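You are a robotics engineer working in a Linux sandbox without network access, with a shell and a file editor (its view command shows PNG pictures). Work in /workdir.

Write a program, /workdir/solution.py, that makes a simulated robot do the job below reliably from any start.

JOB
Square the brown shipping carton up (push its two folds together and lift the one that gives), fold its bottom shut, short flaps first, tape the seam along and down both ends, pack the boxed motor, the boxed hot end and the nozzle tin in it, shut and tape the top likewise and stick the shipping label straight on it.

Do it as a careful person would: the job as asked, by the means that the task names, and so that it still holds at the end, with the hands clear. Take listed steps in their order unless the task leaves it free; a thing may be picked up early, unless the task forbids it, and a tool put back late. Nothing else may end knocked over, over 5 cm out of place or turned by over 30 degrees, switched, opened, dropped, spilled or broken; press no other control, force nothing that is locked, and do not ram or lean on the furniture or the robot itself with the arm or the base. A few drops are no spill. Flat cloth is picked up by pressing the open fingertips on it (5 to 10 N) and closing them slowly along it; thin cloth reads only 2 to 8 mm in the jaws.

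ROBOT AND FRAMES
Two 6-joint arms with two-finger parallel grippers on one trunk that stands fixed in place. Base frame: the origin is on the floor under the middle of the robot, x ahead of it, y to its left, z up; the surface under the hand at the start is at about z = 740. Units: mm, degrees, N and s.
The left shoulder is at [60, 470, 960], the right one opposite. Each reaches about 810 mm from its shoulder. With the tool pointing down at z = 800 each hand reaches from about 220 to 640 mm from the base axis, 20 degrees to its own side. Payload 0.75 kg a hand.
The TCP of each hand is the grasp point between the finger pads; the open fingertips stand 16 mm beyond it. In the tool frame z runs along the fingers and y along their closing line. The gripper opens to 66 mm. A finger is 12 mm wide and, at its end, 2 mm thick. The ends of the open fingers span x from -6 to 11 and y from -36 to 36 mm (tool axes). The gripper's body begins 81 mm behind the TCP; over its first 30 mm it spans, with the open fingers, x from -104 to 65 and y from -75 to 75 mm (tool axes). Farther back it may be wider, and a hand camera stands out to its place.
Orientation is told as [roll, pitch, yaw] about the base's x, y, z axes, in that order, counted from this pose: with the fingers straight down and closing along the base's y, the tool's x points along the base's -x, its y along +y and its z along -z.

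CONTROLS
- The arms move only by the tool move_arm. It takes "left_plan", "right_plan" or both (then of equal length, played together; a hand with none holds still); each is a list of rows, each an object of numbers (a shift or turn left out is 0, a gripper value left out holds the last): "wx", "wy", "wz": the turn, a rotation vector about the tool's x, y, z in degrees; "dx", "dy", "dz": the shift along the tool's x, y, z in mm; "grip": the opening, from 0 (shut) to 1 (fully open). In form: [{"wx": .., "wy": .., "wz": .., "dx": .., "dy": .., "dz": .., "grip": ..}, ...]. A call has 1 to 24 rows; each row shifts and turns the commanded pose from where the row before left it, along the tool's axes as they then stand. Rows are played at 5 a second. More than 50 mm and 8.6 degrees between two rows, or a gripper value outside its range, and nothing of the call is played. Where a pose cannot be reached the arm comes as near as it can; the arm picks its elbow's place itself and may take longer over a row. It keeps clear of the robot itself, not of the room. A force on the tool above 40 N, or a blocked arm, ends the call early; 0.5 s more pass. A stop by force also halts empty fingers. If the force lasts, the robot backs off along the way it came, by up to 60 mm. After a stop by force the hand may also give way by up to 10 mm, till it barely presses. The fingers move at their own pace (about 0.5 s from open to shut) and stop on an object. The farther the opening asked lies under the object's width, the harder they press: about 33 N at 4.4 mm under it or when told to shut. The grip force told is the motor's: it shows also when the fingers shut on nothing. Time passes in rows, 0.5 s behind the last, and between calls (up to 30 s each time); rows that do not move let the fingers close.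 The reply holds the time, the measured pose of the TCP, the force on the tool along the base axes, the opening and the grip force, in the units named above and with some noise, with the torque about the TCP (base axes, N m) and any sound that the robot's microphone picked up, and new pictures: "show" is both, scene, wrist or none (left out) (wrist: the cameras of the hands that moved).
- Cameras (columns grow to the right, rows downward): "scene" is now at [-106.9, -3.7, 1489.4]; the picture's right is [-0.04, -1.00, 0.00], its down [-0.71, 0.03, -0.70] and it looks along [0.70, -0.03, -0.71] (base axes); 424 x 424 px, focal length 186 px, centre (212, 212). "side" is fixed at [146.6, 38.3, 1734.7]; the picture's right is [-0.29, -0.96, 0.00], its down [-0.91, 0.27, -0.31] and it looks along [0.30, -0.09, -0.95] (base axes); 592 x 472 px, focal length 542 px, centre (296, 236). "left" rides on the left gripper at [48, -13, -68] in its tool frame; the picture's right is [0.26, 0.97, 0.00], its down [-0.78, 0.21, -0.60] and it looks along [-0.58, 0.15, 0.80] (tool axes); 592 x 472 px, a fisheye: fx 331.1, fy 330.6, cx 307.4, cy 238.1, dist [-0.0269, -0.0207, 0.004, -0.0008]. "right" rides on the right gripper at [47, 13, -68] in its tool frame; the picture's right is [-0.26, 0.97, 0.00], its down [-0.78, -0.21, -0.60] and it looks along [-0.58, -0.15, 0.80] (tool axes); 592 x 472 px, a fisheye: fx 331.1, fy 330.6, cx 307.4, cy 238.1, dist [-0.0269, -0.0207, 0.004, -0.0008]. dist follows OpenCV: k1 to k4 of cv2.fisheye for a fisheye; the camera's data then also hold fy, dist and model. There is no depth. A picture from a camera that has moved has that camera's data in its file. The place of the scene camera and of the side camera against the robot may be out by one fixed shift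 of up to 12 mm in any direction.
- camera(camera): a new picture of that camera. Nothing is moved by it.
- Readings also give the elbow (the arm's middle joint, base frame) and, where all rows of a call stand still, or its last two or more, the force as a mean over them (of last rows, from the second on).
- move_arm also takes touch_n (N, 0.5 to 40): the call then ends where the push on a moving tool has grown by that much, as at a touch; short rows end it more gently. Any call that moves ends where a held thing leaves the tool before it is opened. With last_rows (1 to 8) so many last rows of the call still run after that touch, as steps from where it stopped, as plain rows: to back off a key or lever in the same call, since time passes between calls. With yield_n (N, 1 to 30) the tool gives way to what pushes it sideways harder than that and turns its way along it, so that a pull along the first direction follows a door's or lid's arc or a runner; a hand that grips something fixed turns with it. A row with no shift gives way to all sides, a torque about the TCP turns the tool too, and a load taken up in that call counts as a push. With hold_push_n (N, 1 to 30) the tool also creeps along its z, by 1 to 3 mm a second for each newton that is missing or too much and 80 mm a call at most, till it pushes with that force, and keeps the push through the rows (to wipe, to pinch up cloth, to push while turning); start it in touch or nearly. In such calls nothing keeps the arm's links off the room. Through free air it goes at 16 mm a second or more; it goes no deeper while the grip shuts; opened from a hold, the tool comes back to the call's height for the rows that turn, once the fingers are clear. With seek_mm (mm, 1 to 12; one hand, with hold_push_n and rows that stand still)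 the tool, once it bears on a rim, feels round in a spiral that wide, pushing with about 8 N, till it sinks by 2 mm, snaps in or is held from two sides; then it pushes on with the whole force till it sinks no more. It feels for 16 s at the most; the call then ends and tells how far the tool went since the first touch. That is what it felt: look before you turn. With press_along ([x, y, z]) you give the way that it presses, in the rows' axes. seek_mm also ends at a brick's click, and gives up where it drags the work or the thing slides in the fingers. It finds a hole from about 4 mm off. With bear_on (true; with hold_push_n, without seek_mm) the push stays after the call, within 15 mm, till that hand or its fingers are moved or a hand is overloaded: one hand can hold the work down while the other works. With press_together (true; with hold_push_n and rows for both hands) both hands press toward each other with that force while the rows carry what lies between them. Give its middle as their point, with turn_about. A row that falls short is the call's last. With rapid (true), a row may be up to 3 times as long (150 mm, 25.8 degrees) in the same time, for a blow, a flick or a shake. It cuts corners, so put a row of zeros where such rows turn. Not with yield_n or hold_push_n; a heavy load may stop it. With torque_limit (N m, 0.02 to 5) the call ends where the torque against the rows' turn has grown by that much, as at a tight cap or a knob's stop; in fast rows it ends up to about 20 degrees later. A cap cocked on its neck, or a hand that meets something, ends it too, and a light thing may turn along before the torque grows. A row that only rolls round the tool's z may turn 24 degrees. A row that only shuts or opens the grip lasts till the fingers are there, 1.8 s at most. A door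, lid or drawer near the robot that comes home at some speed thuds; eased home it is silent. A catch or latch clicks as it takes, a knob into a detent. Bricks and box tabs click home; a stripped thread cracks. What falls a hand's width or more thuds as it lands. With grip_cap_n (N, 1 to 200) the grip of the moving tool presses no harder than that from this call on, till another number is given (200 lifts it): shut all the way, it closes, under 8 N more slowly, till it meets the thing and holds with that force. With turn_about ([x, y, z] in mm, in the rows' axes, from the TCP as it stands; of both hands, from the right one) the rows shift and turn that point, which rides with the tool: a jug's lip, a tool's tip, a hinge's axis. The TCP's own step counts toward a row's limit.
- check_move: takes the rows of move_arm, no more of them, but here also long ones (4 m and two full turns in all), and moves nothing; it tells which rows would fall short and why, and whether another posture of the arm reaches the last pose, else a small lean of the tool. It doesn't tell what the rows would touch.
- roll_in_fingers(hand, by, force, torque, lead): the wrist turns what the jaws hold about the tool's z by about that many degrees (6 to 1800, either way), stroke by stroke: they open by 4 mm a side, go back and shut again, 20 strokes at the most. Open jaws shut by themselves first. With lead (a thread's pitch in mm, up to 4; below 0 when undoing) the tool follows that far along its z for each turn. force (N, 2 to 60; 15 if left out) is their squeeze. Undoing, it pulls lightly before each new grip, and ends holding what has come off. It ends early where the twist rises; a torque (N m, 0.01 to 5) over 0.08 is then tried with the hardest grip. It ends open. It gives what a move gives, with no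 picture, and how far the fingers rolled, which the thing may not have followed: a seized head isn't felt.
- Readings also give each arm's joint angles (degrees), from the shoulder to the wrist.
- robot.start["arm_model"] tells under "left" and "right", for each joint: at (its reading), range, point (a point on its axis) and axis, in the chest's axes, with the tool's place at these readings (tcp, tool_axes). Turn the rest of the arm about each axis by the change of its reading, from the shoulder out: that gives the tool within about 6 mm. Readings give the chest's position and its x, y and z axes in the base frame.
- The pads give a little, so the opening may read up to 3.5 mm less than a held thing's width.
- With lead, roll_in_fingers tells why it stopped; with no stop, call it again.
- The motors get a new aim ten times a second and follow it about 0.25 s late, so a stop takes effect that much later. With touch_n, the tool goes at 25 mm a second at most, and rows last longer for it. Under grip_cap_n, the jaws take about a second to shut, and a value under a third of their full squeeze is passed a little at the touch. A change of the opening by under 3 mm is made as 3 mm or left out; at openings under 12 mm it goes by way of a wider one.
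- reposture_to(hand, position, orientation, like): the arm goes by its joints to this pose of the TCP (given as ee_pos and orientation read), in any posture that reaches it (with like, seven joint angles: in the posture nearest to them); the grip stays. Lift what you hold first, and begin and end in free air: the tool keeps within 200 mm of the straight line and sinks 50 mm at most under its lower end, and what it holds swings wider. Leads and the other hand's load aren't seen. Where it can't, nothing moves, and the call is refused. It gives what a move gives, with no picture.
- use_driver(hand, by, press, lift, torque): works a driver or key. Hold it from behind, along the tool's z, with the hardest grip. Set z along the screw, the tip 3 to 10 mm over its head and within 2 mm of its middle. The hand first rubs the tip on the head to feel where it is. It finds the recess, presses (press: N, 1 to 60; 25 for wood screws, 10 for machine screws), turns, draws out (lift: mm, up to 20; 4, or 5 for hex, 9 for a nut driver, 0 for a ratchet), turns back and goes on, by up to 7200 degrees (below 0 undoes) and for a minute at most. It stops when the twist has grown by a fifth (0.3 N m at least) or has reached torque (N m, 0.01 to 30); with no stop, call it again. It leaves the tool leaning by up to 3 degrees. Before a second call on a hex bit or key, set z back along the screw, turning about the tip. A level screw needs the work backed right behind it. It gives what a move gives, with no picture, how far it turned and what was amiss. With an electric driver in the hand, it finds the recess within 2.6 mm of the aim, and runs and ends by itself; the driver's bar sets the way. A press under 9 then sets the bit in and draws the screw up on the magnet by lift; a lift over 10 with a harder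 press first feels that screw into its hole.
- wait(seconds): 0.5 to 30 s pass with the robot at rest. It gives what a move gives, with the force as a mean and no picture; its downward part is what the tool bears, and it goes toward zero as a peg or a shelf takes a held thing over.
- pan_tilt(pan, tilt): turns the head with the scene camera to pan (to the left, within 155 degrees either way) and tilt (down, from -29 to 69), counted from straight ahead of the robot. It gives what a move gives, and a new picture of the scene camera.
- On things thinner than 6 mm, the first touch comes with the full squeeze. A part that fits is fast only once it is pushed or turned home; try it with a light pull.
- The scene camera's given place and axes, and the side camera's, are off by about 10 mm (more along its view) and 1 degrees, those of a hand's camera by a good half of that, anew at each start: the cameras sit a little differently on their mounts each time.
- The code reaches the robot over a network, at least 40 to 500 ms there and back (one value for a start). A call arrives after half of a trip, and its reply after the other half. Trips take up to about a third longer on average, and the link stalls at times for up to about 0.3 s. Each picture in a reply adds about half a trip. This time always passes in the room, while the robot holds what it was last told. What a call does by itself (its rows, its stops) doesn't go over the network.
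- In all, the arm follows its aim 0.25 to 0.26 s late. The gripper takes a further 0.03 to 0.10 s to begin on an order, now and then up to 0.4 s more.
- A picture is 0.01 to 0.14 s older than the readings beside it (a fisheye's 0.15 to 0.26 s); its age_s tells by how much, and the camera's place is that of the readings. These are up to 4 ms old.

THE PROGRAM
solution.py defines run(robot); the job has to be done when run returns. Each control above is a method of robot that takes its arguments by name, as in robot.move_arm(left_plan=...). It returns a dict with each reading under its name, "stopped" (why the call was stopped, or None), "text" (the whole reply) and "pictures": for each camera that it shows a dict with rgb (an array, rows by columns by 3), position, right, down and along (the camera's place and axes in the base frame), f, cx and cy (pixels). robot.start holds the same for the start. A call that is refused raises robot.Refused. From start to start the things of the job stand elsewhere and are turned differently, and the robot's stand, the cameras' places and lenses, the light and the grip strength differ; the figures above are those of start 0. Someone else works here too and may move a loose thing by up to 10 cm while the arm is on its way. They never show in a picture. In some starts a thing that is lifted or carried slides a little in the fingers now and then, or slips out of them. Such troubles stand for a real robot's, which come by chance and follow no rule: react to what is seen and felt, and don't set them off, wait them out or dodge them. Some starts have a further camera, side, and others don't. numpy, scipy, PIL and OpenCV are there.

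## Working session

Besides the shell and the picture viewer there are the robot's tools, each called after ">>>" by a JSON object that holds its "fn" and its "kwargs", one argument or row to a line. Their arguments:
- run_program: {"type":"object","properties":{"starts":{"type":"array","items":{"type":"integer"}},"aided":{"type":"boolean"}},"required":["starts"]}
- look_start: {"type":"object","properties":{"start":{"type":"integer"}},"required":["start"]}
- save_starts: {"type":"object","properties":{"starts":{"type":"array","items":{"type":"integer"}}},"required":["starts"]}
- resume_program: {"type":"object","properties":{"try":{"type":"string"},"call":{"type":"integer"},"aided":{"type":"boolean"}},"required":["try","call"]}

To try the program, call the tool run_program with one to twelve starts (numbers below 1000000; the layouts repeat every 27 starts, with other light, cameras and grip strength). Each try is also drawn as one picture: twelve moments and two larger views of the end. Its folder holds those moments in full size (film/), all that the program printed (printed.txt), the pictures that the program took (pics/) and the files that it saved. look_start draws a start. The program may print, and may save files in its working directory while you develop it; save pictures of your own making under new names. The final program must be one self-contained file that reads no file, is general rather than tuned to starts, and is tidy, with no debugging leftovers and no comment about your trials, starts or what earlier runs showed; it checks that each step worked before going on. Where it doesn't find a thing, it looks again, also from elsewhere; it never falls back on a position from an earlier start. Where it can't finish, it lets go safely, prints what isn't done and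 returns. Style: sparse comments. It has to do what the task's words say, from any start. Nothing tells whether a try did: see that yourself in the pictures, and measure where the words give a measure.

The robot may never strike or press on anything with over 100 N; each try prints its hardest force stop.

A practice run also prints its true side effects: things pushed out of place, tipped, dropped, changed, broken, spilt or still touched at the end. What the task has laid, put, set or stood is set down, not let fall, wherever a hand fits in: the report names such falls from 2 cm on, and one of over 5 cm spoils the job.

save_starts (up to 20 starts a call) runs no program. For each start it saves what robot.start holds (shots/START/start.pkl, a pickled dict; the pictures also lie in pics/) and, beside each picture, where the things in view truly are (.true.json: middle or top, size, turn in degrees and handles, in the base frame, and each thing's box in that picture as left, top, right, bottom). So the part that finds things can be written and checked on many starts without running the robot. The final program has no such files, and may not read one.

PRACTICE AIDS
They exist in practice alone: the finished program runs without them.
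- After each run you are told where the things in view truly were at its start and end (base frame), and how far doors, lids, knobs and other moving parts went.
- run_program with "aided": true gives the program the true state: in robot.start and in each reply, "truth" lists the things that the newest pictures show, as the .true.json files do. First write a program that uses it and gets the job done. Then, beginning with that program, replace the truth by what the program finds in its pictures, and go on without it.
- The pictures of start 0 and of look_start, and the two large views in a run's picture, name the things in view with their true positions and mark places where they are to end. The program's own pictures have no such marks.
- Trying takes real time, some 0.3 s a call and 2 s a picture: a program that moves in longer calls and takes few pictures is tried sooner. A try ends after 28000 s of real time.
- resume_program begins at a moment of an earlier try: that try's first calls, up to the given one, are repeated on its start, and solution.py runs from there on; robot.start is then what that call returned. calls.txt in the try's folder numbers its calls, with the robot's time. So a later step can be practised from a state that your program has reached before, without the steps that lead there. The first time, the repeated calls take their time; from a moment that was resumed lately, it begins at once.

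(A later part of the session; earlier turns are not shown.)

>>> {"fn": "run_program", "kwargs": {
  "starts": [2000,2001,2002,2003,2004,2005,2006,2007,2008,2009,2010,2011],
  "aided": true
}}

```text
start 2000: the program ran to its end; ended at 1367 s after 633 calls; force stops 0; side effects: none; picture: runs/112_start2000/film.png
truly, at the start (base frame, mm): brown shipping carton middle [457.0, 70.0, 742.0], turned -94.0 degrees; boxed motor middle [539.0, 323.0, 775.0], turned -107.0 degrees; brown shipping carton inside top [412.0, 74.0, 818.0], turned -94.0 degrees; boxed hot end middle [454.0, 357.0, 769.0], turned -116.0 degrees; nozzle tin middle [369.0, 387.0, 766.0], turned -112.0 degrees; shipping label middle [385.0, -443.0, 829.0], turned -91.0 degrees; order board middle [456.0, 356.0, 747.0], turned -112.0 degrees; brown shipping carton back bottom flap middle [356.0, -73.0, 751.0], turned to 0.0 degrees (shut 90.0, open 0.0); brown shipping carton front bottom flap middle [368.0, 77.0, 742.0], turned to 0.0 degrees (shut 90.0, open 0.0); brown shipping carton left bottom flap middle [375.0, 112.0, 748.0], turned to 0.0 degrees (shut 90.0, open 0.0); brown shipping carton back wall middle [445.0, -79.0, 751.0], turned to 178.0 degrees (shut 90.0, open 0.0); grey work t-shirt middle [522.0, 632.0, 784.0], its own corners (two of the hem, then the upper outer ends) [[428.0, 624.0, 743.0], [532.0, 651.0, 742.0], [441.0, 504.0, 752.0], [453.0, 692.0, 741.0]], the middle of its top edge [632.0, 600.0, 745.0], 12% lying open; brown shipping carton left wall middle [459.0, 105.0, 748.0], turned to 2.0 degrees (shut 90.0, open 0.0); brown shipping carton back top flap middle [534.0, -86.0, 751.0], turned to 0.0 degrees (shut 90.0, open 0.0);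 brown shipping carton front top flap middle [545.0, 63.0, 742.0], turned to 0.0 degrees (shut 90.0, open 0.0); brown shipping carton left top flap middle [544.0, 99.0, 748.0], turned to 0.0 degrees (shut 90.0, open 0.0)
truly, at the end (base frame, mm): brown shipping carton middle [461.0, 15.0, 792.0], turned -89.0 degrees; boxed motor middle [344.0, 9.0, 766.0], turned -87.0 degrees; brown shipping carton inside top [384.0, 14.0, 748.0], turned -89.0 degrees; boxed hot end middle [424.0, 8.0, 762.0], turned -90.0 degrees; nozzle tin middle [382.0, 77.0, 759.0], turned -122.0 degrees; shipping label middle [382.0, -45.0, 845.0], turned -90.0 degrees; label feeder middle [411.0, -444.0, 791.0], turned -91.0 degrees; packing tool board middle [451.0, -376.0, 747.0], turned -91.0 degrees; red tape gun middle [452.0, -279.0, 783.0], turned 1.0 degrees; order board middle [456.0, 356.0, 747.0], turned -112.0 degrees; brown shipping carton left wall middle [383.0, 122.0, 792.0], turned to 87.5 degrees (shut 90.0, open 0.0); brown shipping carton left top flap middle [385.0, 84.0, 839.0], turned to 90.0 degrees (shut 90.0, open 0.0); brown shipping carton right wall middle [386.0, -101.0, 792.0], turned to 87.5 degrees (shut 90.0, open 0.0); brown shipping carton right top flap middle [384.0, -63.0, 839.0], turned to 90.0 degrees (shut 90.0, open 0.0); grey work t-shirt middle [522.0, 632.0, 784.0], its own corners (two of the hem, then the upper outer ends) [[428.0, 624.0, 743.0], [532.0, 651.0, 742.0], [441.0, 504.0, 752.0], [453.0, 692.0, 741.0]], the middle of its top edge [632.0, 600.0, 745.0], 12% lying open
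truly, parts that move: brown shipping carton back bottom flap turns from 90 (shut) to 0 (open) degrees: 0 at the start, -22.7 to 90.3 on the way, 90 at the end; brown shipping carton front bottom flap turns from 90 (shut) to 0 (open) degrees: 0 at the start, -3 to 90.3 on the way, 90 at the end; brown shipping carton left bottom flap turns from 90 (shut) to 0 (open) degrees: 0 at the start, -0.4 to 155.7 on the way, 89.7 at the end; brown shipping carton back wall turns from 90 (shut) to 0 (open) degrees: 178 at the start, 45 to 178 on the way, 92.5 at the end; brown shipping carton left wall turns from 90 (shut) to 0 (open) degrees: 2 at the start, 2 to 135 on the way, 87.5 at the end; brown shipping carton back top flap turns from 90 (shut) to 0 (open) degrees: 0 at the start, -55.6 to 90.4 on the way, 90.2 at the end; brown shipping carton front top flap turns from 90 (shut) to 0 (open) degrees: 0 at the start, -61.4 to 90.4 on the way, 90.3 at the end; brown shipping carton left top flap turns from 90 (shut) to 0 (open) degrees: 0 at the start, -1.2 to 152.2 on the way, 90 at the end
The carton is packed, taped and labelled.
cpu 225

start 2001: the program ran to its end; ended at 1344 s after 655 calls; force stops 0; side effects: none; picture: runs/112_start2001/film.png
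truly, at the start (base frame, mm): brown shipping carton middle [444.0, 83.0, 742.0], turned -88.0 degrees; boxed motor middle [528.0, 338.0, 775.0], turned -73.0 degrees; brown shipping carton inside top [400.0, 82.0, 818.0], turned -88.0 degrees; boxed hot end middle [438.0, 318.0, 769.0], turned -82.0 degrees; nozzle tin middle [351.0, 295.0, 766.0], turned -78.0 degrees; shipping label middle [394.0, -401.0, 829.0], turned -104.0 degrees; brown shipping carton back bottom flap middle [362.0, -70.0, 751.0], turned to 0.0 degrees (shut 90.0, open 0.0); brown shipping carton back wall middle [450.0, -66.0, 751.0], turned to 178.0 degrees (shut 90.0, open 0.0); brown shipping carton front bottom flap middle [356.0, 80.0, 742.0], turned to 0.0 degrees (shut 90.0, open 0.0); brown shipping carton left bottom flap middle [358.0, 115.0, 748.0], turned to 0.0 degrees (shut 90.0, open 0.0); brown shipping carton back top flap middle [539.0, -63.0, 751.0], turned to 0.0 degrees (shut 90.0, open 0.0); brown shipping carton left wall middle [443.0, 118.0, 748.0], turned to 2.0 degrees (shut 90.0, open 0.0); order board middle [440.0, 319.0, 747.0], turned -78.0 degrees; brown shipping carton front top flap middle [533.0, 87.0, 742.0], turned to 0.0 degrees (shut 90.0, open 0.0); brown shipping carton left top flap middle [528.0, 122.0, 748.0], turned to 0.0 degrees (shut 90.0, open 0.0); red tape gun middle [491.0, -272.0, 783.0], turned -12.0 degrees
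truly, at the end (base frame, mm): brown shipping carton middle [472.0, 19.0, 792.0], turned -88.0 degrees; boxed motor middle [355.0, 12.0, 766.0], turned -88.0 degrees; brown shipping carton inside top [395.0, 17.0, 748.0], turned -88.0 degrees; boxed hot end middle [436.0, 10.0, 762.0], turned -88.0 degrees; nozzle tin middle [390.0, 81.0, 759.0], turned -63.0 degrees; shipping label middle [397.0, -44.0, 845.0], turned -90.0 degrees; label feeder middle [420.0, -408.0, 791.0], turned -104.0 degrees; order board middle [440.0, 319.0, 747.0], turned -78.0 degrees; packing tool board middle [474.0, -351.0, 747.0], turned -104.0 degrees; red tape gun middle [495.0, -257.0, 783.0], turned -12.0 degrees; brown shipping carton left wall middle [392.0, 126.0, 792.0], turned to 87.4 degrees (shut 90.0, open 0.0); brown shipping carton left top flap middle [395.0, 87.0, 839.0], turned to 90.0 degrees (shut 90.0, open 0.0); grey work t-shirt middle [522.0, 632.0, 784.0], its own corners (two of the hem, then the upper outer ends) [[428.0, 624.0, 743.0], [532.0, 651.0, 742.0], [441.0, 504.0, 752.0], [453.0, 692.0, 741.0]], the middle of its top edge [632.0, 600.0, 745.0], 12% lying open; brown shipping carton right wall middle [399.0, -98.0, 792.0], turned to 87.4 degrees (shut 90.0, open 0.0); brown shipping carton right top flap middle [396.0, -60.0, 839.0], turned to 90.0 degrees (shut 90.0, open 0.0)
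truly, parts that move: brown shipping carton back bottom flap turns from 90 (shut) to 0 (open) degrees: 0 at the start, -23.8 to 90.3 on the way, 90 at the end; brown shipping carton back wall turns from 90 (shut) to 0 (open) degrees: 178 at the start, 45 to 178 on the way, 92.6 at the end; brown shipping carton front bottom flap turns from 90 (shut) to 0 (open) degrees: 0 at the start, -2.1 to 90.9 on the way, 90 at the end; brown shipping carton left bottom flap turns from 90 (shut) to 0 (open) degrees: 0 at the start, -0.4 to 155.5 on the way, 89.7 at the end; brown shipping carton back top flap turns from 90 (shut) to 0 (open) degrees: 0 at the start, -58.6 to 90.3 on the way, 90.2 at the end; brown shipping carton left wall turns from 90 (shut) to 0 (open) degrees: 2 at the start, 2 to 135 on the way, 87.4 at the end; brown shipping carton front top flap turns from 90 (shut) to 0 (open) degrees: 0 at the start, -56.6 to 90.4 on the way, 90.3 at the end; brown shipping carton left top flap turns from 90 (shut) to 0 (open) degrees: 0 at the start, -1.3 to 151.9 on the way, 90 at the end
The carton is packed, taped and labelled.
cpu 220

start 2002: the program ran to its end; ended at 1563 s after 594 calls; force stops 0; side effects: none; picture: runs/112_start2002/film.png
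truly, at the start (base frame, mm): brown shipping carton middle [429.0, 107.0, 742.0], turned -66.0 degrees; boxed motor middle [574.0, 352.0, 775.0], turned -88.0 degrees; brown shipping carton inside top [388.0, 89.0, 818.0], turned -66.0 degrees; boxed hot end middle [482.0, 356.0, 769.0], turned -97.0 degrees; nozzle tin middle [392.0, 356.0, 766.0], turned -93.0 degrees; shipping label middle [417.0, -442.0, 829.0], turned -90.0 degrees; brown shipping carton back bottom flap middle [408.0, -66.0, 751.0], turned to 0.0 degrees (shut 90.0, open 0.0); brown shipping carton front bottom flap middle [348.0, 71.0, 742.0], turned to 0.0 degrees (shut 90.0, open 0.0); brown shipping carton back wall middle [489.0, -31.0, 751.0], turned to 178.0 degrees (shut 90.0, open 0.0); brown shipping carton left bottom flap middle [337.0, 105.0, 748.0], turned to 0.0 degrees (shut 90.0, open 0.0); brown shipping carton left wall middle [415.0, 139.0, 748.0], turned to 2.0 degrees (shut 90.0, open 0.0); brown shipping carton back top flap middle [571.0, 5.0, 751.0], turned to 0.0 degrees (shut 90.0, open 0.0); order board middle [484.0, 356.0, 747.0], turned -93.0 degrees; brown shipping carton front top flap middle [511.0, 142.0, 742.0], turned to 0.0 degrees (shut 90.0, open 0.0); red tape gun middle [480.0, -293.0, 783.0], turned 2.0 degrees; brown shipping carton left top flap middle [493.0, 173.0, 748.0], turned to 0.0 degrees (shut 90.0, open 0.0)
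truly, at the end (base frame, mm): brown shipping carton middle [465.0, 26.0, 792.0], turned -87.0 degrees; boxed motor middle [346.0, 15.0, 766.0], turned -84.0 degrees; brown shipping carton inside top [388.0, 21.0, 748.0], turned -87.0 degrees; boxed hot end middle [428.0, 13.0, 762.0], turned -87.0 degrees; nozzle tin middle [384.0, 86.0, 759.0], turned -101.0 degrees; shipping label middle [384.0, -35.0, 845.0], turned -88.0 degrees; label feeder middle [417.0, -452.0, 791.0], turned -97.0 degrees; packing tool board middle [482.0, -374.0, 747.0], turned -90.0 degrees; red tape gun middle [483.0, -280.0, 783.0], turned 2.0 degrees; order board middle [484.0, 356.0, 747.0], turned -93.0 degrees; brown shipping carton left wall middle [382.0, 130.0, 792.0], turned to 87.4 degrees (shut 90.0, open 0.0); brown shipping carton left top flap middle [385.0, 92.0, 839.0], turned to 90.0 degrees (shut 90.0, open 0.0); brown shipping carton right wall middle [395.0, -93.0, 792.0], turned to 87.4 degrees (shut 90.0, open 0.0); brown shipping carton right top flap middle [391.0, -55.0, 839.0], turned to 90.0 degrees (shut 90.0, open 0.0); grey work t-shirt middle [522.0, 633.0, 784.0], its own corners (two of the hem, then the upper outer ends) [[428.0, 625.0, 743.0], [532.0, 651.0, 742.0], [441.0, 504.0, 752.0], [453.0, 692.0, 741.0]], the middle of its top edge [632.0, 601.0, 745.0], 12% lying open
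truly, parts that move: brown shipping carton back bottom flap turns from 90 (shut) to 0 (open) degrees: 0 at the start, -22.6 to 90.3 on the way, 90 at the end; brown shipping carton front bottom flap turns from 90 (shut) to 0 (open) degrees: 0 at the start, -3.1 to 90.3 on the way, 90 at the end; brown shipping carton back wall turns from 90 (shut) to 0 (open) degrees: 178 at the start, 45 to 178 on the way, 92.6 at the end; brown shipping carton left bottom flap turns from 90 (shut) to 0 (open) degrees: 0 at the start, -0.9 to 155 on the way, 89.7 at the end; brown shipping carton left wall turns from 90 (shut) to 0 (open) degrees: 2 at the start, 2 to 135 on the way, 87.4 at the end; brown shipping carton back top flap turns from 90 (shut) to 0 (open) degrees: 0 at the start, -58.5 to 90.4 on the way, 90.2 at the end; brown shipping carton front top flap turns from 90 (shut) to 0 (open) degrees: 0 at the start, -59.9 to 90.4 on the way, 90.3 at the end; brown shipping carton left top flap turns from 90 (shut) to 0 (open) degrees: 0 at the start, -0.7 to 151.5 on the way, 90 at the end
The carton is packed, taped and labelled.
cpu 214

start 2003: the program ran to its end; ended at 1498 s after 626 calls; force stops 0; side effects: none; picture: runs/112_start2003/film.png
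truly, at the start (base frame, mm): brown shipping carton middle [467.0, 58.0, 742.0], turned -102.0 degrees; boxed motor middle [531.0, 355.0, 775.0], turned -70.0 degrees; brown shipping carton inside top [424.0, 67.0, 818.0], turned -102.0 degrees; boxed hot end middle [442.0, 332.0, 769.0], turned -79.0 degrees; nozzle tin middle [356.0, 305.0, 766.0], turned -75.0 degrees; shipping label middle [424.0, -455.0, 829.0], turned -88.0 degrees; brown shipping carton back bottom flap middle [349.0, -71.0, 751.0], turned to 0.0 degrees (shut 90.0, open 0.0); order board middle [444.0, 332.0, 747.0], turned -75.0 degrees; brown shipping carton back wall middle [436.0, -89.0, 751.0], turned to 178.0 degrees (shut 90.0, open 0.0); brown shipping carton front bottom flap middle [380.0, 76.0, 742.0], turned to 0.0 degrees (shut 90.0, open 0.0); brown shipping carton left bottom flap middle [391.0, 110.0, 748.0], turned to 0.0 degrees (shut 90.0, open 0.0); brown shipping carton back top flap middle [523.0, -107.0, 751.0], turned to 0.0 degrees (shut 90.0, open 0.0); brown shipping carton left wall middle [474.0, 92.0, 748.0], turned to 2.0 degrees (shut 90.0, open 0.0); grey work t-shirt middle [522.0, 632.0, 784.0], its own corners (two of the hem, then the upper outer ends) [[428.0, 624.0, 743.0], [532.0, 651.0, 742.0], [441.0, 504.0, 752.0], [453.0, 692.0, 741.0]], the middle of its top edge [632.0, 600.0, 745.0], 12% lying open; brown shipping carton front top flap middle [554.0, 39.0, 742.0], turned to 0.0 degrees (shut 90.0, open 0.0); red tape gun middle [480.0, -303.0, 783.0], turned 4.0 degrees
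truly, at the end (base frame, mm): brown shipping carton middle [477.0, 17.0, 792.0], turned -90.0 degrees; boxed motor middle [359.0, 15.0, 766.0], turned -90.0 degrees; brown shipping carton inside top [400.0, 16.0, 748.0], turned -90.0 degrees; boxed hot end middle [440.0, 9.0, 762.0], turned -90.0 degrees; nozzle tin middle [398.0, 82.0, 759.0], turned -80.0 degrees; shipping label middle [394.0, -44.0, 845.0], turned -93.0 degrees; label feeder middle [450.0, -454.0, 791.0], turned -88.0 degrees; order board middle [444.0, 332.0, 747.0], turned -75.0 degrees; packing tool board middle [486.0, -384.0, 747.0], turned -88.0 degrees; red tape gun middle [481.0, -288.0, 783.0], turned 4.0 degrees; brown shipping carton left wall middle [399.0, 125.0, 792.0], turned to 87.4 degrees (shut 90.0, open 0.0); brown shipping carton left top flap middle [401.0, 87.0, 839.0], turned to 89.9 degrees (shut 90.0, open 0.0); grey work t-shirt middle [522.0, 632.0, 784.0], its own corners (two of the hem, then the upper outer ends) [[428.0, 624.0, 743.0], [532.0, 651.0, 742.0], [441.0, 504.0, 752.0], [453.0, 692.0, 741.0]], the middle of its top edge [632.0, 600.0, 745.0], 12% lying open; brown shipping carton right wall middle [401.0, -99.0, 792.0], turned to 87.4 degrees (shut 90.0, open 0.0); brown shipping carton right top flap middle [399.0, -61.0, 839.0], turned to 89.9 degrees (shut 90.0, open 0.0)
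truly, parts that move: brown shipping carton back bottom flap turns from 90 (shut) to 0 (open) degrees: 0 at the start, -26.2 to 90.4 on the way, 90 at the end; brown shipping carton back wall turns from 90 (shut) to 0 (open) degrees: 178 at the start, 45 to 178 on the way, 92.6 at the end; brown shipping carton front bottom flap turns from 90 (shut) to 0 (open) degrees: 0 at the start, -2.8 to 90.3 on the way, 90 at the end; brown shipping carton left bottom flap turns from 90 (shut) to 0 (open) degrees: 0 at the start, -1.1 to 154.6 on the way, 89.7 at the end; brown shipping carton back top flap turns from 90 (shut) to 0 (open) degrees: 0 at the start, -57.5 to 90.3 on the way, 90.2 at the end; brown shipping carton left wall turns from 90 (shut) to 0 (open) degrees: 2 at the start, 2 to 135 on the way, 87.4 at the end; brown shipping carton front top flap turns from 90 (shut) to 0 (open) degrees: 0 at the start, -53 to 90.3 on the way, 90.3 at the end; brown shipping carton right bottom flap turns from 90 (shut) to 0 (open) degrees: -0 at the start, -1.4 to 152 on the way, 89.7 at the end
The carton is packed, taped and labelled.
cpu 216

start 2004: the program ran to its end; ended at 1401 s after 632 calls; force stops 0; side effects: none; picture: runs/112_start2004/film.png
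truly, at the start (base frame, mm): brown shipping carton middle [413.0, 93.0, 742.0], turned -85.0 degrees; boxed motor middle [518.0, 357.0, 775.0], turned -86.0 degrees; brown shipping carton inside top [369.0, 89.0, 818.0], turned -85.0 degrees; boxed hot end middle [426.0, 358.0, 769.0], turned -95.0 degrees; nozzle tin middle [336.0, 355.0, 766.0], turned -91.0 degrees; shipping label middle [391.0, -400.0, 829.0], turned -92.0 degrees; brown shipping carton back bottom flap middle [337.0, -64.0, 751.0], turned to 0.0 degrees (shut 90.0, open 0.0); brown shipping carton back wall middle [426.0, -56.0, 751.0], turned to 178.0 degrees (shut 90.0, open 0.0); order board middle [428.0, 358.0, 747.0], turned -91.0 degrees; brown shipping carton front bottom flap middle [325.0, 86.0, 742.0], turned to 0.0 degrees (shut 90.0, open 0.0); brown shipping carton back top flap middle [514.0, -49.0, 751.0], turned to 0.0 degrees (shut 90.0, open 0.0); brown shipping carton left bottom flap middle [326.0, 121.0, 748.0], turned to 0.0 degrees (shut 90.0, open 0.0); red tape gun middle [459.0, -253.0, 783.0], turned 0.0 degrees; brown shipping carton left wall middle [410.0, 128.0, 748.0], turned to 2.0 degrees (shut 90.0, open 0.0); brown shipping carton front top flap middle [502.0, 100.0, 742.0], turned to 0.0 degrees (shut 90.0, open 0.0); brown shipping carton left top flap middle [495.0, 135.0, 748.0], turned to 0.0 degrees (shut 90.0, open 0.0)
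truly, at the end (base frame, mm): brown shipping carton middle [471.0, 15.0, 792.0], turned -89.0 degrees; boxed motor middle [357.0, 11.0, 766.0], turned -89.0 degrees; brown shipping carton inside top [394.0, 15.0, 748.0], turned -89.0 degrees; boxed hot end middle [435.0, 2.0, 762.0], turned -89.0 degrees; nozzle tin middle [393.0, 80.0, 759.0], turned -100.0 degrees; shipping label middle [391.0, -47.0, 845.0], turned -90.0 degrees; label feeder middle [417.0, -401.0, 791.0], turned -92.0 degrees; order board middle [428.0, 358.0, 747.0], turned -91.0 degrees; packing tool board middle [458.0, -334.0, 747.0], turned -92.0 degrees; red tape gun middle [461.0, -237.0, 783.0], turned 0.0 degrees; brown shipping carton left wall middle [393.0, 123.0, 792.0], turned to 87.5 degrees (shut 90.0, open 0.0); brown shipping carton left top flap middle [395.0, 85.0, 839.0], turned to 90.0 degrees (shut 90.0, open 0.0); grey work t-shirt middle [522.0, 632.0, 784.0], its own corners (two of the hem, then the upper outer ends) [[428.0, 624.0, 743.0], [532.0, 651.0, 742.0], [441.0, 504.0, 752.0], [453.0, 692.0, 741.0]], the middle of its top edge [632.0, 600.0, 745.0], 12% lying open; brown shipping carton right wall middle [395.0, -100.0, 792.0], turned to 87.5 degrees (shut 90.0, open 0.0); brown shipping carton right top flap middle [393.0, -62.0, 839.0], turned to 90.0 degrees (shut 90.0, open 0.0)
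truly, parts that move: brown shipping carton back bottom flap turns from 90 (shut) to 0 (open) degrees: 0 at the start, -24.1 to 90.4 on the way, 90 at the end; brown shipping carton back wall turns from 90 (shut) to 0 (open) degrees: 178 at the start, 45 to 178 on the way, 92.5 at the end; brown shipping carton front bottom flap turns from 90 (shut) to 0 (open) degrees: 0 at the start, -2.8 to 90.3 on the way, 90 at the end; brown shipping carton back top flap turns from 90 (shut) to 0 (open) degrees: 0 at the start, -55 to 90.4 on the way, 90.2 at the end; brown shipping carton left bottom flap turns from 90 (shut) to 0 (open) degrees: 0 at the start, -1.2 to 155.2 on the way, 89.7 at the end; brown shipping carton left wall turns from 90 (shut) to 0 (open) degrees: 2 at the start, 2 to 135 on the way, 87.5 at the end; brown shipping carton front top flap turns from 90 (shut) to 0 (open) degrees: 0 at the start, -63.4 to 90.4 on the way, 90.3 at the end; brown shipping carton left top flap turns from 90 (shut) to 0 (open) degrees: 0 at the start, -0.9 to 152.3 on the way, 90 at the end
The carton is packed, taped and labelled.
cpu 216

start 2005: the program ran to its end; ended at 1466 s after 617 calls; force stops 0; side effects: none; picture: runs/112_start2005/film.png
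truly, at the start (base frame, mm): brown shipping carton middle [419.0, 55.0, 742.0], turned -91.0 degrees; boxed motor middle [518.0, 331.0, 775.0], turned -95.0 degrees; brown shipping carton inside top [374.0, 55.0, 818.0], turned -91.0 degrees; boxed hot end middle [427.0, 346.0, 769.0], turned -104.0 degrees; nozzle tin middle [337.0, 357.0, 766.0], turned -100.0 degrees; shipping label middle [442.0, -424.0, 829.0], turned -84.0 degrees; brown shipping carton back bottom flap middle [329.0, -94.0, 751.0], turned to 0.0 degrees (shut 90.0, open 0.0); brown shipping carton back wall middle [417.0, -95.0, 751.0], turned to 178.0 degrees (shut 90.0, open 0.0); brown shipping carton front bottom flap middle [330.0, 55.0, 742.0], turned to 0.0 degrees (shut 90.0, open 0.0); order board middle [429.0, 346.0, 747.0], turned -100.0 degrees; brown shipping carton left bottom flap middle [334.0, 90.0, 748.0], turned to 0.0 degrees (shut 90.0, open 0.0); brown shipping carton back top flap middle [506.0, -96.0, 751.0], turned to 0.0 degrees (shut 90.0, open 0.0); brown shipping carton left wall middle [419.0, 90.0, 748.0], turned to 2.0 degrees (shut 90.0, open 0.0); brown shipping carton front top flap middle [508.0, 54.0, 742.0], turned to 0.0 degrees (shut 90.0, open 0.0); brown shipping carton left top flap middle [504.0, 89.0, 748.0], turned to 0.0 degrees (shut 90.0, open 0.0); red tape gun middle [490.0, -269.0, 783.0], turned 8.0 degrees
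truly, at the end (base frame, mm): brown shipping carton middle [476.0, 19.0, 792.0], turned -88.0 degrees; boxed motor middle [358.0, 14.0, 766.0], turned -89.0 degrees; brown shipping carton inside top [399.0, 16.0, 748.0], turned -88.0 degrees; boxed hot end middle [440.0, 9.0, 762.0], turned -87.0 degrees; nozzle tin middle [398.0, 82.0, 759.0], turned -105.0 degrees; shipping label middle [397.0, -40.0, 845.0], turned -91.0 degrees; label feeder middle [468.0, -421.0, 791.0], turned -84.0 degrees; order board middle [429.0, 346.0, 747.0], turned -100.0 degrees; packing tool board middle [500.0, -350.0, 747.0], turned -84.0 degrees; red tape gun middle [487.0, -264.0, 783.0], turned 2.0 degrees; brown shipping carton left wall middle [396.0, 125.0, 792.0], turned to 87.4 degrees (shut 90.0, open 0.0); brown shipping carton left top flap middle [398.0, 87.0, 839.0], turned to 89.9 degrees (shut 90.0, open 0.0); grey work t-shirt middle [522.0, 632.0, 784.0], its own corners (two of the hem, then the upper outer ends) [[428.0, 624.0, 743.0], [532.0, 651.0, 742.0], [441.0, 504.0, 752.0], [453.0, 692.0, 741.0]], the middle of its top edge [632.0, 600.0, 745.0], 12% lying open; brown shipping carton right wall middle [403.0, -99.0, 792.0], turned to 87.4 degrees (shut 90.0, open 0.0); brown shipping carton right top flap middle [400.0, -61.0, 839.0], turned to 89.9 degrees (shut 90.0, open 0.0)
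truly, parts that move: brown shipping carton back bottom flap turns from 90 (shut) to 0 (open) degrees: 0 at the start, -24.1 to 90.3 on the way, 90 at the end; brown shipping carton back wall turns from 90 (shut) to 0 (open) degrees: 178 at the start, 45 to 178 on the way, 92.6 at the end; brown shipping carton front bottom flap turns from 90 (shut) to 0 (open) degrees: 0 at the start, -3.7 to 90.3 on the way, 90 at the end; brown shipping carton left bottom flap turns from 90 (shut) to 0 (open) degrees: 0 at the start, -0.9 to 154.5 on the way, 89.7 at the end; brown shipping carton back top flap turns from 90 (shut) to 0 (open) degrees: 0 at the start, -58 to 90.4 on the way, 90.2 at the end; brown shipping carton left wall turns from 90 (shut) to 0 (open) degrees: 2 at the start, 2 to 135 on the way, 87.4 at the end; brown shipping carton front top flap turns from 90 (shut) to 0 (open) degrees: 0 at the start, -58.6 to 90.4 on the way, 90.2 at the end; brown shipping carton left top flap turns from 90 (shut) to 0 (open) degrees: 0 at the start, -0.4 to 151.4 on the way, 89.9 at the end
The carton is packed, taped and labelled.
cpu 229

start 2006: the program ran to its end; ended at 1482 s after 621 calls; force stops 0; side effects: none; picture: runs/112_start2006/film.png
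truly, at the start (base frame, mm): brown shipping carton middle [424.0, 63.0, 742.0], turned -89.0 degrees; boxed motor middle [571.0, 329.0, 775.0], turned -93.0 degrees; brown shipping carton inside top [379.0, 62.0, 818.0], turned -89.0 degrees; boxed hot end middle [480.0, 343.0, 769.0], turned -102.0 degrees; nozzle tin middle [390.0, 352.0, 766.0], turned -98.0 degrees; shipping label middle [432.0, -454.0, 829.0], turned -81.0 degrees; brown shipping carton back bottom flap middle [337.0, -89.0, 751.0], turned to 0.0 degrees (shut 90.0, open 0.0); brown shipping carton back wall middle [426.0, -87.0, 751.0], turned to 178.0 degrees (shut 90.0, open 0.0); brown shipping carton front bottom flap middle [335.0, 61.0, 742.0], turned to 0.0 degrees (shut 90.0, open 0.0); brown shipping carton back top flap middle [515.0, -86.0, 751.0], turned to 0.0 degrees (shut 90.0, open 0.0); order board middle [482.0, 342.0, 747.0], turned -98.0 degrees; brown shipping carton left bottom flap middle [338.0, 96.0, 748.0], turned to 0.0 degrees (shut 90.0, open 0.0); brown shipping carton left wall middle [423.0, 98.0, 748.0], turned to 2.0 degrees (shut 90.0, open 0.0); red tape gun middle [471.0, -297.0, 783.0], turned 11.0 degrees; brown shipping carton left top flap middle [508.0, 99.0, 748.0], turned to 0.0 degrees (shut 90.0, open 0.0); brown shipping carton front top flap middle [513.0, 64.0, 742.0], turned to 0.0 degrees (shut 90.0, open 0.0)
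truly, at the end (base frame, mm): brown shipping carton middle [471.0, 20.0, 792.0], turned -87.0 degrees; boxed motor middle [355.0, 14.0, 766.0], turned -87.0 degrees; boxed hot end middle [435.0, 9.0, 762.0], turned -86.0 degrees; nozzle tin middle [391.0, 82.0, 759.0], turned -106.0 degrees; shipping label middle [394.0, -41.0, 845.0], turned -89.0 degrees; label feeder middle [458.0, -450.0, 791.0], turned -81.0 degrees; red tape gun middle [472.0, -282.0, 783.0], turned 10.0 degrees; order board middle [482.0, 342.0, 747.0], turned -98.0 degrees; packing tool board middle [486.0, -377.0, 747.0], turned -81.0 degrees; brown shipping carton left wall middle [389.0, 125.0, 792.0], turned to 87.4 degrees (shut 90.0, open 0.0); brown shipping carton left top flap middle [393.0, 87.0, 839.0], turned to 90.0 degrees (shut 90.0, open 0.0); grey work t-shirt middle [522.0, 632.0, 784.0], its own corners (two of the hem, then the upper outer ends) [[428.0, 624.0, 743.0], [532.0, 651.0, 742.0], [441.0, 504.0, 752.0], [453.0, 692.0, 741.0]], the middle of its top edge [632.0, 600.0, 745.0], 12% lying open; brown shipping carton right wall middle [400.0, -98.0, 792.0], turned to 87.4 degrees (shut 90.0, open 0.0); brown shipping carton right top flap middle [397.0, -60.0, 839.0], turned to 90.0 degrees (shut 90.0, open 0.0); brown shipping carton left bottom flap middle [393.0, 87.0, 745.0], turned to 89.7 degrees (shut 90.0, open 0.0); brown shipping carton back top flap middle [357.0, 8.0, 843.0], turned to 90.2 degrees (shut 90.0, open 0.0)
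truly, parts that move: brown shipping carton back bottom flap turns from 90 (shut) to 0 (open) degrees: 0 at the start, -25.8 to 90.4 on the way, 90 at the end; brown shipping carton back wall turns from 90 (shut) to 0 (open) degrees: 178 at the start, 45 to 178 on the way, 92.6 at the end; brown shipping carton front bottom flap turns from 90 (shut) to 0 (open) degrees: 0 at the start, -3.2 to 90.3 on the way, 90 at the end; brown shipping carton back top flap turns from 90 (shut) to 0 (open) degrees: 0 at the start, -58.1 to 90.3 on the way, 90.2 at the end; brown shipping carton left bottom flap turns from 90 (shut) to 0 (open) degrees: 0 at the start, -0.9 to 155.5 on the way, 89.7 at the end; brown shipping carton left wall turns from 90 (shut) to 0 (open) degrees: 2 at the start, 2 to 135 on the way, 87.4 at the end; brown shipping carton left top flap turns from 90 (shut) to 0 (open) degrees: 0 at the start, -1.5 to 152.2 on the way, 90 at the end; brown shipping carton front top flap turns from 90 (shut) to 0 (open) degrees: 0 at the start, -60.2 to 90.4 on the way, 90.3 at the end
The carton is packed, taped and labelled.
cpu 215

start 2007: the program ran to its end; ended at 1424 s after 612 calls; force stops 0; side effects: none; picture: runs/112_start2007/film.png
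truly, at the start (base frame, mm): brown shipping carton middle [428.0, 58.0, 742.0], turned -85.0 degrees; boxed motor middle [547.0, 326.0, 775.0], turned -80.0 degrees; brown shipping carton inside top [384.0, 54.0, 818.0], turned -85.0 degrees; boxed hot end middle [456.0, 318.0, 769.0], turned -89.0 degrees; nozzle tin middle [367.0, 306.0, 766.0], turned -85.0 degrees; shipping label middle [407.0, -448.0, 829.0], turned -92.0 degrees; brown shipping carton back bottom flap middle [354.0, -99.0, 751.0], turned to 0.0 degrees (shut 90.0, open 0.0); brown shipping carton back wall middle [442.0, -91.0, 751.0], turned to 178.0 degrees (shut 90.0, open 0.0); brown shipping carton front bottom flap middle [340.0, 50.0, 742.0], turned to 0.0 degrees (shut 90.0, open 0.0); brown shipping carton back top flap middle [531.0, -83.0, 751.0], turned to 0.0 degrees (shut 90.0, open 0.0); brown shipping carton left bottom flap middle [341.0, 86.0, 748.0], turned to 0.0 degrees (shut 90.0, open 0.0); red tape gun middle [473.0, -300.0, 783.0], turned 0.0 degrees; order board middle [458.0, 318.0, 747.0], turned -85.0 degrees; brown shipping carton left wall middle [425.0, 93.0, 748.0], turned to 2.0 degrees (shut 90.0, open 0.0); brown shipping carton front top flap middle [517.0, 67.0, 742.0], turned to 0.0 degrees (shut 90.0, open 0.0); brown shipping carton left top flap middle [510.0, 101.0, 748.0], turned to 0.0 degrees (shut 90.0, open 0.0)
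truly, at the end (base frame, mm): brown shipping carton middle [473.0, 21.0, 792.0], turned -88.0 degrees; boxed motor middle [352.0, 16.0, 766.0], turned -87.0 degrees; brown shipping carton inside top [397.0, 18.0, 748.0], turned -88.0 degrees; boxed hot end middle [436.0, 12.0, 762.0], turned -88.0 degrees; nozzle tin middle [394.0, 80.0, 759.0], turned -93.0 degrees; shipping label middle [397.0, -39.0, 845.0], turned -90.0 degrees; label feeder middle [433.0, -448.0, 791.0], turned -92.0 degrees; packing tool board middle [474.0, -381.0, 747.0], turned -92.0 degrees; red tape gun middle [475.0, -282.0, 783.0], turned 0.0 degrees; order board middle [458.0, 318.0, 747.0], turned -85.0 degrees; brown shipping carton left wall middle [393.0, 127.0, 792.0], turned to 87.4 degrees (shut 90.0, open 0.0); brown shipping carton left top flap middle [396.0, 89.0, 839.0], turned to 89.9 degrees (shut 90.0, open 0.0); brown shipping carton right wall middle [401.0, -97.0, 792.0], turned to 87.4 degrees (shut 90.0, open 0.0); brown shipping carton right top flap middle [398.0, -59.0, 839.0], turned to 89.9 degrees (shut 90.0, open 0.0); grey work t-shirt middle [522.0, 632.0, 784.0], its own corners (two of the hem, then the upper outer ends) [[428.0, 624.0, 743.0], [532.0, 651.0, 742.0], [441.0, 504.0, 752.0], [453.0, 692.0, 741.0]], the middle of its top edge [632.0, 600.0, 745.0], 12% lying open; brown shipping carton back top flap middle [358.0, 10.0, 843.0], turned to 90.2 degrees (shut 90.0, open 0.0)
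truly, parts that move: brown shipping carton back bottom flap turns from 90 (shut) to 0 (open) degrees: 0 at the start, -24 to 90.3 on the way, 90 at the end; brown shipping carton back wall turns from 90 (shut) to 0 (open) degrees: 178 at the start, 45 to 178 on the way, 92.6 at the end; brown shipping carton front bottom flap turns from 90 (shut) to 0 (open) degrees: 0 at the start, -2.9 to 90.3 on the way, 90 at the end; brown shipping carton back top flap turns from 90 (shut) to 0 (open) degrees: 0 at the start, -57.1 to 90.3 on the way, 90.2 at the end; brown shipping carton left bottom flap turns from 90 (shut) to 0 (open) degrees: 0 at the start, -0.6 to 154.5 on the way, 89.7 at the end; brown shipping carton left wall turns from 90 (shut) to 0 (open) degrees: 2 at the start, 2 to 135 on the way, 87.4 at the end; brown shipping carton front top flap turns from 90 (shut) to 0 (open) degrees: 0 at the start, -62.5 to 90.4 on the way, 90.2 at the end; brown shipping carton left top flap turns from 90 (shut) to 0 (open) degrees: 0 at the start, -1.3 to 152.3 on the way, 89.9 at the end
The carton is packed, taped and labelled.
cpu 214

start 2008: the program ran to its end; ended at 1245 s after 575 calls; force stops 0; side effects: none; picture: runs/112_start2008/film.png
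truly, at the start (base frame, mm): brown shipping carton middle [430.0, 92.0, 742.0], turned -75.0 degrees; boxed motor middle [516.0, 351.0, 775.0], turned -80.0 degrees; brown shipping carton inside top [387.0, 80.0, 818.0], turned -75.0 degrees; boxed hot end middle [424.0, 343.0, 769.0], turned -89.0 degrees; nozzle tin middle [335.0, 331.0, 766.0], turned -85.0 degrees; shipping label middle [418.0, -400.0, 829.0], turned -96.0 degrees; brown shipping carton back bottom flap middle [384.0, -77.0, 751.0], turned to 0.0 degrees (shut 90.0, open 0.0); brown shipping carton front bottom flap middle [344.0, 68.0, 742.0], turned to 0.0 degrees (shut 90.0, open 0.0); brown shipping carton back wall middle [469.0, -53.0, 751.0], turned to 178.0 degrees (shut 90.0, open 0.0); brown shipping carton left bottom flap middle [339.0, 103.0, 748.0], turned to 0.0 degrees (shut 90.0, open 0.0); brown shipping carton left wall middle [421.0, 125.0, 748.0], turned to 2.0 degrees (shut 90.0, open 0.0); brown shipping carton back top flap middle [555.0, -30.0, 751.0], turned to 0.0 degrees (shut 90.0, open 0.0); brown shipping carton front top flap middle [515.0, 115.0, 742.0], turned to 0.0 degrees (shut 90.0, open 0.0); brown shipping carton left top flap middle [502.0, 148.0, 748.0], turned to 0.0 degrees (shut 90.0, open 0.0); red tape gun middle [497.0, -259.0, 783.0], turned -4.0 degrees; order board middle [426.0, 343.0, 747.0], turned -85.0 degrees
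truly, at the end (base frame, mm): brown shipping carton middle [471.0, 14.0, 792.0], turned -90.0 degrees; boxed motor middle [350.0, 11.0, 766.0], turned -87.0 degrees; brown shipping carton inside top [394.0, 14.0, 748.0], turned -90.0 degrees; boxed hot end middle [433.0, 9.0, 762.0], turned -90.0 degrees; nozzle tin middle [394.0, 79.0, 759.0], turned -94.0 degrees; shipping label middle [392.0, -46.0, 845.0], turned -89.0 degrees; label feeder middle [444.0, -403.0, 791.0], turned -96.0 degrees; order board middle [426.0, 343.0, 747.0], turned -85.0 degrees; packing tool board middle [491.0, -340.0, 747.0], turned -96.0 degrees; red tape gun middle [503.0, -241.0, 783.0], turned -4.0 degrees; brown shipping carton left wall middle [393.0, 122.0, 792.0], turned to 87.5 degrees (shut 90.0, open 0.0); brown shipping carton left top flap middle [395.0, 84.0, 839.0], turned to 89.9 degrees (shut 90.0, open 0.0); brown shipping carton right wall middle [395.0, -101.0, 792.0], turned to 87.5 degrees (shut 90.0, open 0.0); grey work t-shirt middle [522.0, 632.0, 784.0], its own corners (two of the hem, then the upper outer ends) [[428.0, 624.0, 743.0], [532.0, 651.0, 742.0], [441.0, 504.0, 752.0], [453.0, 692.0, 741.0]], the middle of its top edge [632.0, 600.0, 745.0], 12% lying open; brown shipping carton right top flap middle [393.0, -63.0, 839.0], turned to 89.9 degrees (shut 90.0, open 0.0)
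truly, parts that move: brown shipping carton back bottom flap turns from 90 (shut) to 0 (open) degrees: 0 at the start, -24.5 to 90.4 on the way, 90 at the end; brown shipping carton front bottom flap turns from 90 (shut) to 0 (open) degrees: 0 at the start, -3.5 to 90.3 on the way, 90 at the end; brown shipping carton back wall turns from 90 (shut) to 0 (open) degrees: 178 at the start, 45 to 178 on the way, 92.5 at the end; brown shipping carton left bottom flap turns from 90 (shut) to 0 (open) degrees: 0 at the start, -0.5 to 155.3 on the way, 89.7 at the end; brown shipping carton left wall turns from 90 (shut) to 0 (open) degrees: 2 at the start, 2 to 135 on the way, 87.5 at the end; brown shipping carton back top flap turns from 90 (shut) to 0 (open) degrees: 0 at the start, -58.5 to 90.4 on the way, 90.2 at the end; brown shipping carton front top flap turns from 90 (shut) to 0 (open) degrees: 0 at the start, -60.5 to 90.4 on the way, 90.3 at the end; brown shipping carton left top flap turns from 90 (shut) to 0 (open) degrees: 0 at the start, -1.3 to 151.9 on the way, 89.9 at the end
The carton is packed, taped and labelled.
cpu 210

start 2009: the program ran to its end; ended at 1390 s after 614 calls; force stops 0; side effects: none; picture: runs/112_start2009/film.png
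truly, at the start (base frame, mm): brown shipping carton middle [473.0, 74.0, 742.0], turned -93.0 degrees; boxed motor middle [554.0, 343.0, 775.0], turned -72.0 degrees; brown shipping carton inside top [429.0, 76.0, 818.0], turned -93.0 degrees; boxed hot end middle [464.0, 323.0, 769.0], turned -81.0 degrees; nozzle tin middle [377.0, 299.0, 766.0], turned -77.0 degrees; shipping label middle [433.0, -433.0, 829.0], turned -95.0 degrees; brown shipping carton back bottom flap middle [377.0, -71.0, 751.0], turned to 0.0 degrees (shut 90.0, open 0.0); order board middle [466.0, 323.0, 747.0], turned -77.0 degrees; brown shipping carton back wall middle [466.0, -76.0, 751.0], turned to 178.0 degrees (shut 90.0, open 0.0); brown shipping carton front bottom flap middle [385.0, 79.0, 742.0], turned to 0.0 degrees (shut 90.0, open 0.0); brown shipping carton left bottom flap middle [390.0, 114.0, 748.0], turned to 0.0 degrees (shut 90.0, open 0.0); brown shipping carton left wall middle [475.0, 109.0, 748.0], turned to 2.0 degrees (shut 90.0, open 0.0); brown shipping carton back top flap middle [554.0, -80.0, 751.0], turned to 0.0 degrees (shut 90.0, open 0.0); brown shipping carton front top flap middle [562.0, 70.0, 742.0], turned to 0.0 degrees (shut 90.0, open 0.0); brown shipping carton left top flap middle [560.0, 105.0, 748.0], turned to 0.0 degrees (shut 90.0, open 0.0); red tape gun middle [509.0, -290.0, 783.0], turned -3.0 degrees
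truly, at the end (base frame, mm): brown shipping carton middle [469.0, 18.0, 792.0], turned -89.0 degrees; boxed motor middle [355.0, 11.0, 764.0], turned -86.0 degrees; boxed hot end middle [431.0, 5.0, 762.0], turned -88.0 degrees; nozzle tin middle [389.0, 79.0, 759.0], turned -85.0 degrees; shipping label middle [392.0, -40.0, 845.0], turned -89.0 degrees; label feeder middle [459.0, -436.0, 791.0], turned -95.0 degrees; order board middle [466.0, 323.0, 747.0], turned -77.0 degrees; packing tool board middle [504.0, -371.0, 747.0], turned -95.0 degrees; red tape gun middle [510.0, -274.0, 783.0], turned -3.0 degrees; brown shipping carton left wall middle [390.0, 125.0, 792.0], turned to 87.6 degrees (shut 90.0, open 0.0); brown shipping carton left top flap middle [392.0, 87.0, 839.0], turned to 90.0 degrees (shut 90.0, open 0.0); brown shipping carton right wall middle [395.0, -99.0, 792.0], turned to 87.6 degrees (shut 90.0, open 0.0); brown shipping carton right top flap middle [392.0, -60.0, 839.0], turned to 90.0 degrees (shut 90.0, open 0.0); grey work t-shirt middle [522.0, 632.0, 784.0], its own corners (two of the hem, then the upper outer ends) [[428.0, 624.0, 743.0], [532.0, 651.0, 742.0], [441.0, 504.0, 752.0], [453.0, 692.0, 741.0]], the middle of its top edge [632.0, 600.0, 745.0], 12% lying open
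truly, parts that move: brown shipping carton back bottom flap turns from 90 (shut) to 0 (open) degrees: 0 at the start, -24.4 to 90.4 on the way, 90 at the end; brown shipping carton back wall turns from 90 (shut) to 0 (open) degrees: 178 at the start, 45 to 178 on the way, 92.4 at the end; brown shipping carton front bottom flap turns from 90 (shut) to 0 (open) degrees: 0 at the start, -2.5 to 90.3 on the way, 90 at the end; brown shipping carton left bottom flap turns from 90 (shut) to 0 (open) degrees: 0 at the start, -1.6 to 155.7 on the way, 89.7 at the end; brown shipping carton left wall turns from 90 (shut) to 0 (open) degrees: 2 at the start, 2 to 135 on the way, 87.6 at the end; brown shipping carton back top flap turns from 90 (shut) to 0 (open) degrees: 0 at the start, -61.9 to 90.4 on the way, 90.2 at the end; brown shipping carton front top flap turns from 90 (shut) to 0 (open) degrees: 0 at the start, -61.7 to 90.4 on the way, 90.3 at the end; brown shipping carton left top flap turns from 90 (shut) to 0 (open) degrees: 0 at the start, -1.3 to 152.2 on the way, 90 at the end
The carton is packed, taped and labelled.
cpu 227

start 2010: the program ran to its end; ended at 1258 s after 604 calls; force stops 0; side effects: none; picture: runs/112_start2010/film.png
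truly, at the start (base frame, mm): brown shipping carton middle [452.0, 118.0, 742.0], turned -94.0 degrees; boxed motor middle [516.0, 330.0, 775.0], turned -91.0 degrees; brown shipping carton inside top [407.0, 122.0, 818.0], turned -94.0 degrees; boxed hot end middle [425.0, 339.0, 769.0], turned -100.0 degrees; nozzle tin middle [335.0, 344.0, 766.0], turned -96.0 degrees; shipping label middle [394.0, -426.0, 829.0], turned -96.0 degrees; brown shipping carton back bottom flap middle [352.0, -25.0, 751.0], turned to 0.0 degrees (shut 90.0, open 0.0); brown shipping carton back wall middle [440.0, -31.0, 751.0], turned to 178.0 degrees (shut 90.0, open 0.0); brown shipping carton front bottom flap middle [363.0, 125.0, 742.0], turned to 0.0 degrees (shut 90.0, open 0.0); brown shipping carton back top flap middle [529.0, -38.0, 751.0], turned to 0.0 degrees (shut 90.0, open 0.0); brown shipping carton left bottom flap middle [370.0, 160.0, 748.0], turned to 0.0 degrees (shut 90.0, open 0.0); brown shipping carton left wall middle [455.0, 153.0, 748.0], turned to 2.0 degrees (shut 90.0, open 0.0); brown shipping carton front top flap middle [540.0, 111.0, 742.0], turned to 0.0 degrees (shut 90.0, open 0.0); brown shipping carton left top flap middle [539.0, 147.0, 748.0], turned to 0.0 degrees (shut 90.0, open 0.0); red tape gun middle [470.0, -284.0, 783.0], turned -4.0 degrees; order board middle [427.0, 339.0, 747.0], turned -96.0 degrees
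truly, at the end (base frame, mm): brown shipping carton middle [474.0, 13.0, 792.0], turned -87.0 degrees; boxed motor middle [358.0, 2.0, 766.0], turned -85.0 degrees; brown shipping carton inside top [397.0, 10.0, 748.0], turned -87.0 degrees; boxed hot end middle [438.0, 1.0, 762.0], turned -87.0 degrees; nozzle tin middle [393.0, 72.0, 759.0], turned -103.0 degrees; shipping label middle [400.0, -49.0, 845.0], turned -89.0 degrees; label feeder middle [419.0, -429.0, 791.0], turned -96.0 degrees; order board middle [427.0, 339.0, 747.0], turned -96.0 degrees; packing tool board middle [465.0, -365.0, 747.0], turned -96.0 degrees; red tape gun middle [474.0, -269.0, 783.0], turned -4.0 degrees; brown shipping carton left wall middle [391.0, 118.0, 792.0], turned to 87.4 degrees (shut 90.0, open 0.0); brown shipping carton left top flap middle [395.0, 80.0, 839.0], turned to 90.0 degrees (shut 90.0, open 0.0); brown shipping carton right wall middle [402.0, -105.0, 792.0], turned to 87.4 degrees (shut 90.0, open 0.0); brown shipping carton right top flap middle [399.0, -67.0, 839.0], turned to 90.0 degrees (shut 90.0, open 0.0); grey work t-shirt middle [522.0, 633.0, 784.0], its own corners (two of the hem, then the upper outer ends) [[428.0, 625.0, 743.0], [532.0, 651.0, 742.0], [441.0, 504.0, 752.0], [453.0, 692.0, 741.0]], the middle of its top edge [632.0, 601.0, 745.0], 12% lying open
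truly, parts that move: brown shipping carton back bottom flap turns from 90 (shut) to 0 (open) degrees: 0 at the start, -22.8 to 90.3 on the way, 90 at the end; brown shipping carton back wall turns from 90 (shut) to 0 (open) degrees: 178 at the start, 45 to 178 on the way, 92.6 at the end; brown shipping carton front bottom flap turns from 90 (shut) to 0 (open) degrees: 0 at the start, -3.2 to 90.4 on the way, 90 at the end; brown shipping carton back top flap turns from 90 (shut) to 0 (open) degrees: 0 at the start, -58.7 to 90.4 on the way, 90.2 at the end; brown shipping carton left bottom flap turns from 90 (shut) to 0 (open) degrees: 0 at the start, -0.3 to 155.7 on the way, 89.7 at the end; brown shipping carton left wall turns from 90 (shut) to 0 (open) degrees: 2 at the start, 2 to 135 on the way, 87.4 at the end; brown shipping carton front top flap turns from 90 (shut) to 0 (open) degrees: 0 at the start, -60.2 to 90.4 on the way, 90.3 at the end; brown shipping carton left top flap turns from 90 (shut) to 0 (open) degrees: 0 at the start, -1.4 to 152.2 on the way, 90 at the end
The carton is packed, taped and labelled.
cpu 210

start 2011: the program ran to its end; ended at 1277 s after 606 calls; force stops 0; side effects: none; picture: runs/112_start2011/film.png
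truly, at the start (base frame, mm): brown shipping carton middle [395.0, 66.0, 742.0], turned -101.0 degrees; boxed motor middle [492.0, 293.0, 775.0], turned -93.0 degrees; brown shipping carton inside top [351.0, 74.0, 818.0], turned -101.0 degrees; boxed hot end middle [401.0, 306.0, 769.0], turned -102.0 degrees; nozzle tin middle [311.0, 315.0, 766.0], turned -98.0 degrees; shipping label middle [373.0, -437.0, 829.0], turned -96.0 degrees; brown shipping carton back wall middle [365.0, -81.0, 751.0], turned to 178.0 degrees (shut 90.0, open 0.0); order board middle [403.0, 306.0, 747.0], turned -98.0 degrees; brown shipping carton back bottom flap middle [278.0, -64.0, 751.0], turned to 0.0 degrees (shut 90.0, open 0.0); brown shipping carton back top flap middle [452.0, -99.0, 751.0], turned to 0.0 degrees (shut 90.0, open 0.0); brown shipping carton front bottom flap middle [308.0, 83.0, 742.0], turned to 0.0 degrees (shut 90.0, open 0.0); brown shipping carton left wall middle [402.0, 100.0, 748.0], turned to 2.0 degrees (shut 90.0, open 0.0); brown shipping carton left bottom flap middle [319.0, 117.0, 748.0], turned to 0.0 degrees (shut 90.0, open 0.0); brown shipping carton front top flap middle [482.0, 48.0, 742.0], turned to 0.0 degrees (shut 90.0, open 0.0); brown shipping carton left top flap middle [485.0, 83.0, 748.0], turned to 0.0 degrees (shut 90.0, open 0.0); red tape gun middle [452.0, -296.0, 783.0], turned -4.0 degrees
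truly, at the end (base frame, mm): brown shipping carton middle [476.0, 14.0, 792.0], turned -89.0 degrees; boxed motor middle [359.0, 11.0, 766.0], turned -88.0 degrees; brown shipping carton inside top [399.0, 13.0, 748.0], turned -89.0 degrees; boxed hot end middle [441.0, 6.0, 762.0], turned -87.0 degrees; nozzle tin middle [397.0, 74.0, 759.0], turned -106.0 degrees; shipping label middle [399.0, -46.0, 845.0], turned -89.0 degrees; label feeder middle [399.0, -440.0, 791.0], turned -96.0 degrees; order board middle [403.0, 306.0, 747.0], turned -98.0 degrees; packing tool board middle [445.0, -377.0, 747.0], turned -96.0 degrees; red tape gun middle [455.0, -279.0, 783.0], turned -4.0 degrees; grey work t-shirt middle [472.0, 583.0, 784.0], its own corners (two of the hem, then the upper outer ends) [[378.0, 575.0, 743.0], [482.0, 601.0, 742.0], [391.0, 454.0, 752.0], [403.0, 642.0, 741.0]], the middle of its top edge [582.0, 551.0, 745.0], 12% lying open; brown shipping carton left wall middle [397.0, 121.0, 792.0], turned to 87.4 degrees (shut 90.0, open 0.0); brown shipping carton left top flap middle [399.0, 83.0, 839.0], turned to 90.0 degrees (shut 90.0, open 0.0); brown shipping carton right wall middle [402.0, -102.0, 792.0], turned to 87.4 degrees (shut 90.0, open 0.0); brown shipping carton right top flap middle [399.0, -64.0, 839.0], turned to 90.0 degrees (shut 90.0, open 0.0); brown shipping carton back top flap middle [361.0, 5.0, 843.0], turned to 90.2 degrees (shut 90.0, open 0.0)
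truly, parts that move: brown shipping carton back wall turns from 90 (shut) to 0 (open) degrees: 178 at the start, 45 to 178 on the way, 92.6 at the end; brown shipping carton back bottom flap turns from 90 (shut) to 0 (open) degrees: 0 at the start, -24.4 to 90.3 on the way, 90 at the end; brown shipping carton back top flap turns from 90 (shut) to 0 (open) degrees: 0 at the start, -59.6 to 90.4 on the way, 90.2 at the end; brown shipping carton front bottom flap turns from 90 (shut) to 0 (open) degrees: 0 at the start, -3.1 to 90.4 on the way, 90 at the end; brown shipping carton left wall turns from 90 (shut) to 0 (open) degrees: 2 at the start, 2 to 135 on the way, 87.4 at the end; brown shipping carton left bottom flap turns from 90 (shut) to 0 (open) degrees: 0 at the start, -2.5 to 156.6 on the way, 89.7 at the end; brown shipping carton front top flap turns from 90 (shut) to 0 (open) degrees: 0 at the start, -60.5 to 90.4 on the way, 90.3 at the end; brown shipping carton left top flap turns from 90 (shut) to 0 (open) degrees: 0 at the start, -2.1 to 152.2 on the way, 90 at the end
The carton is packed, taped and labelled.
cpu 214
```

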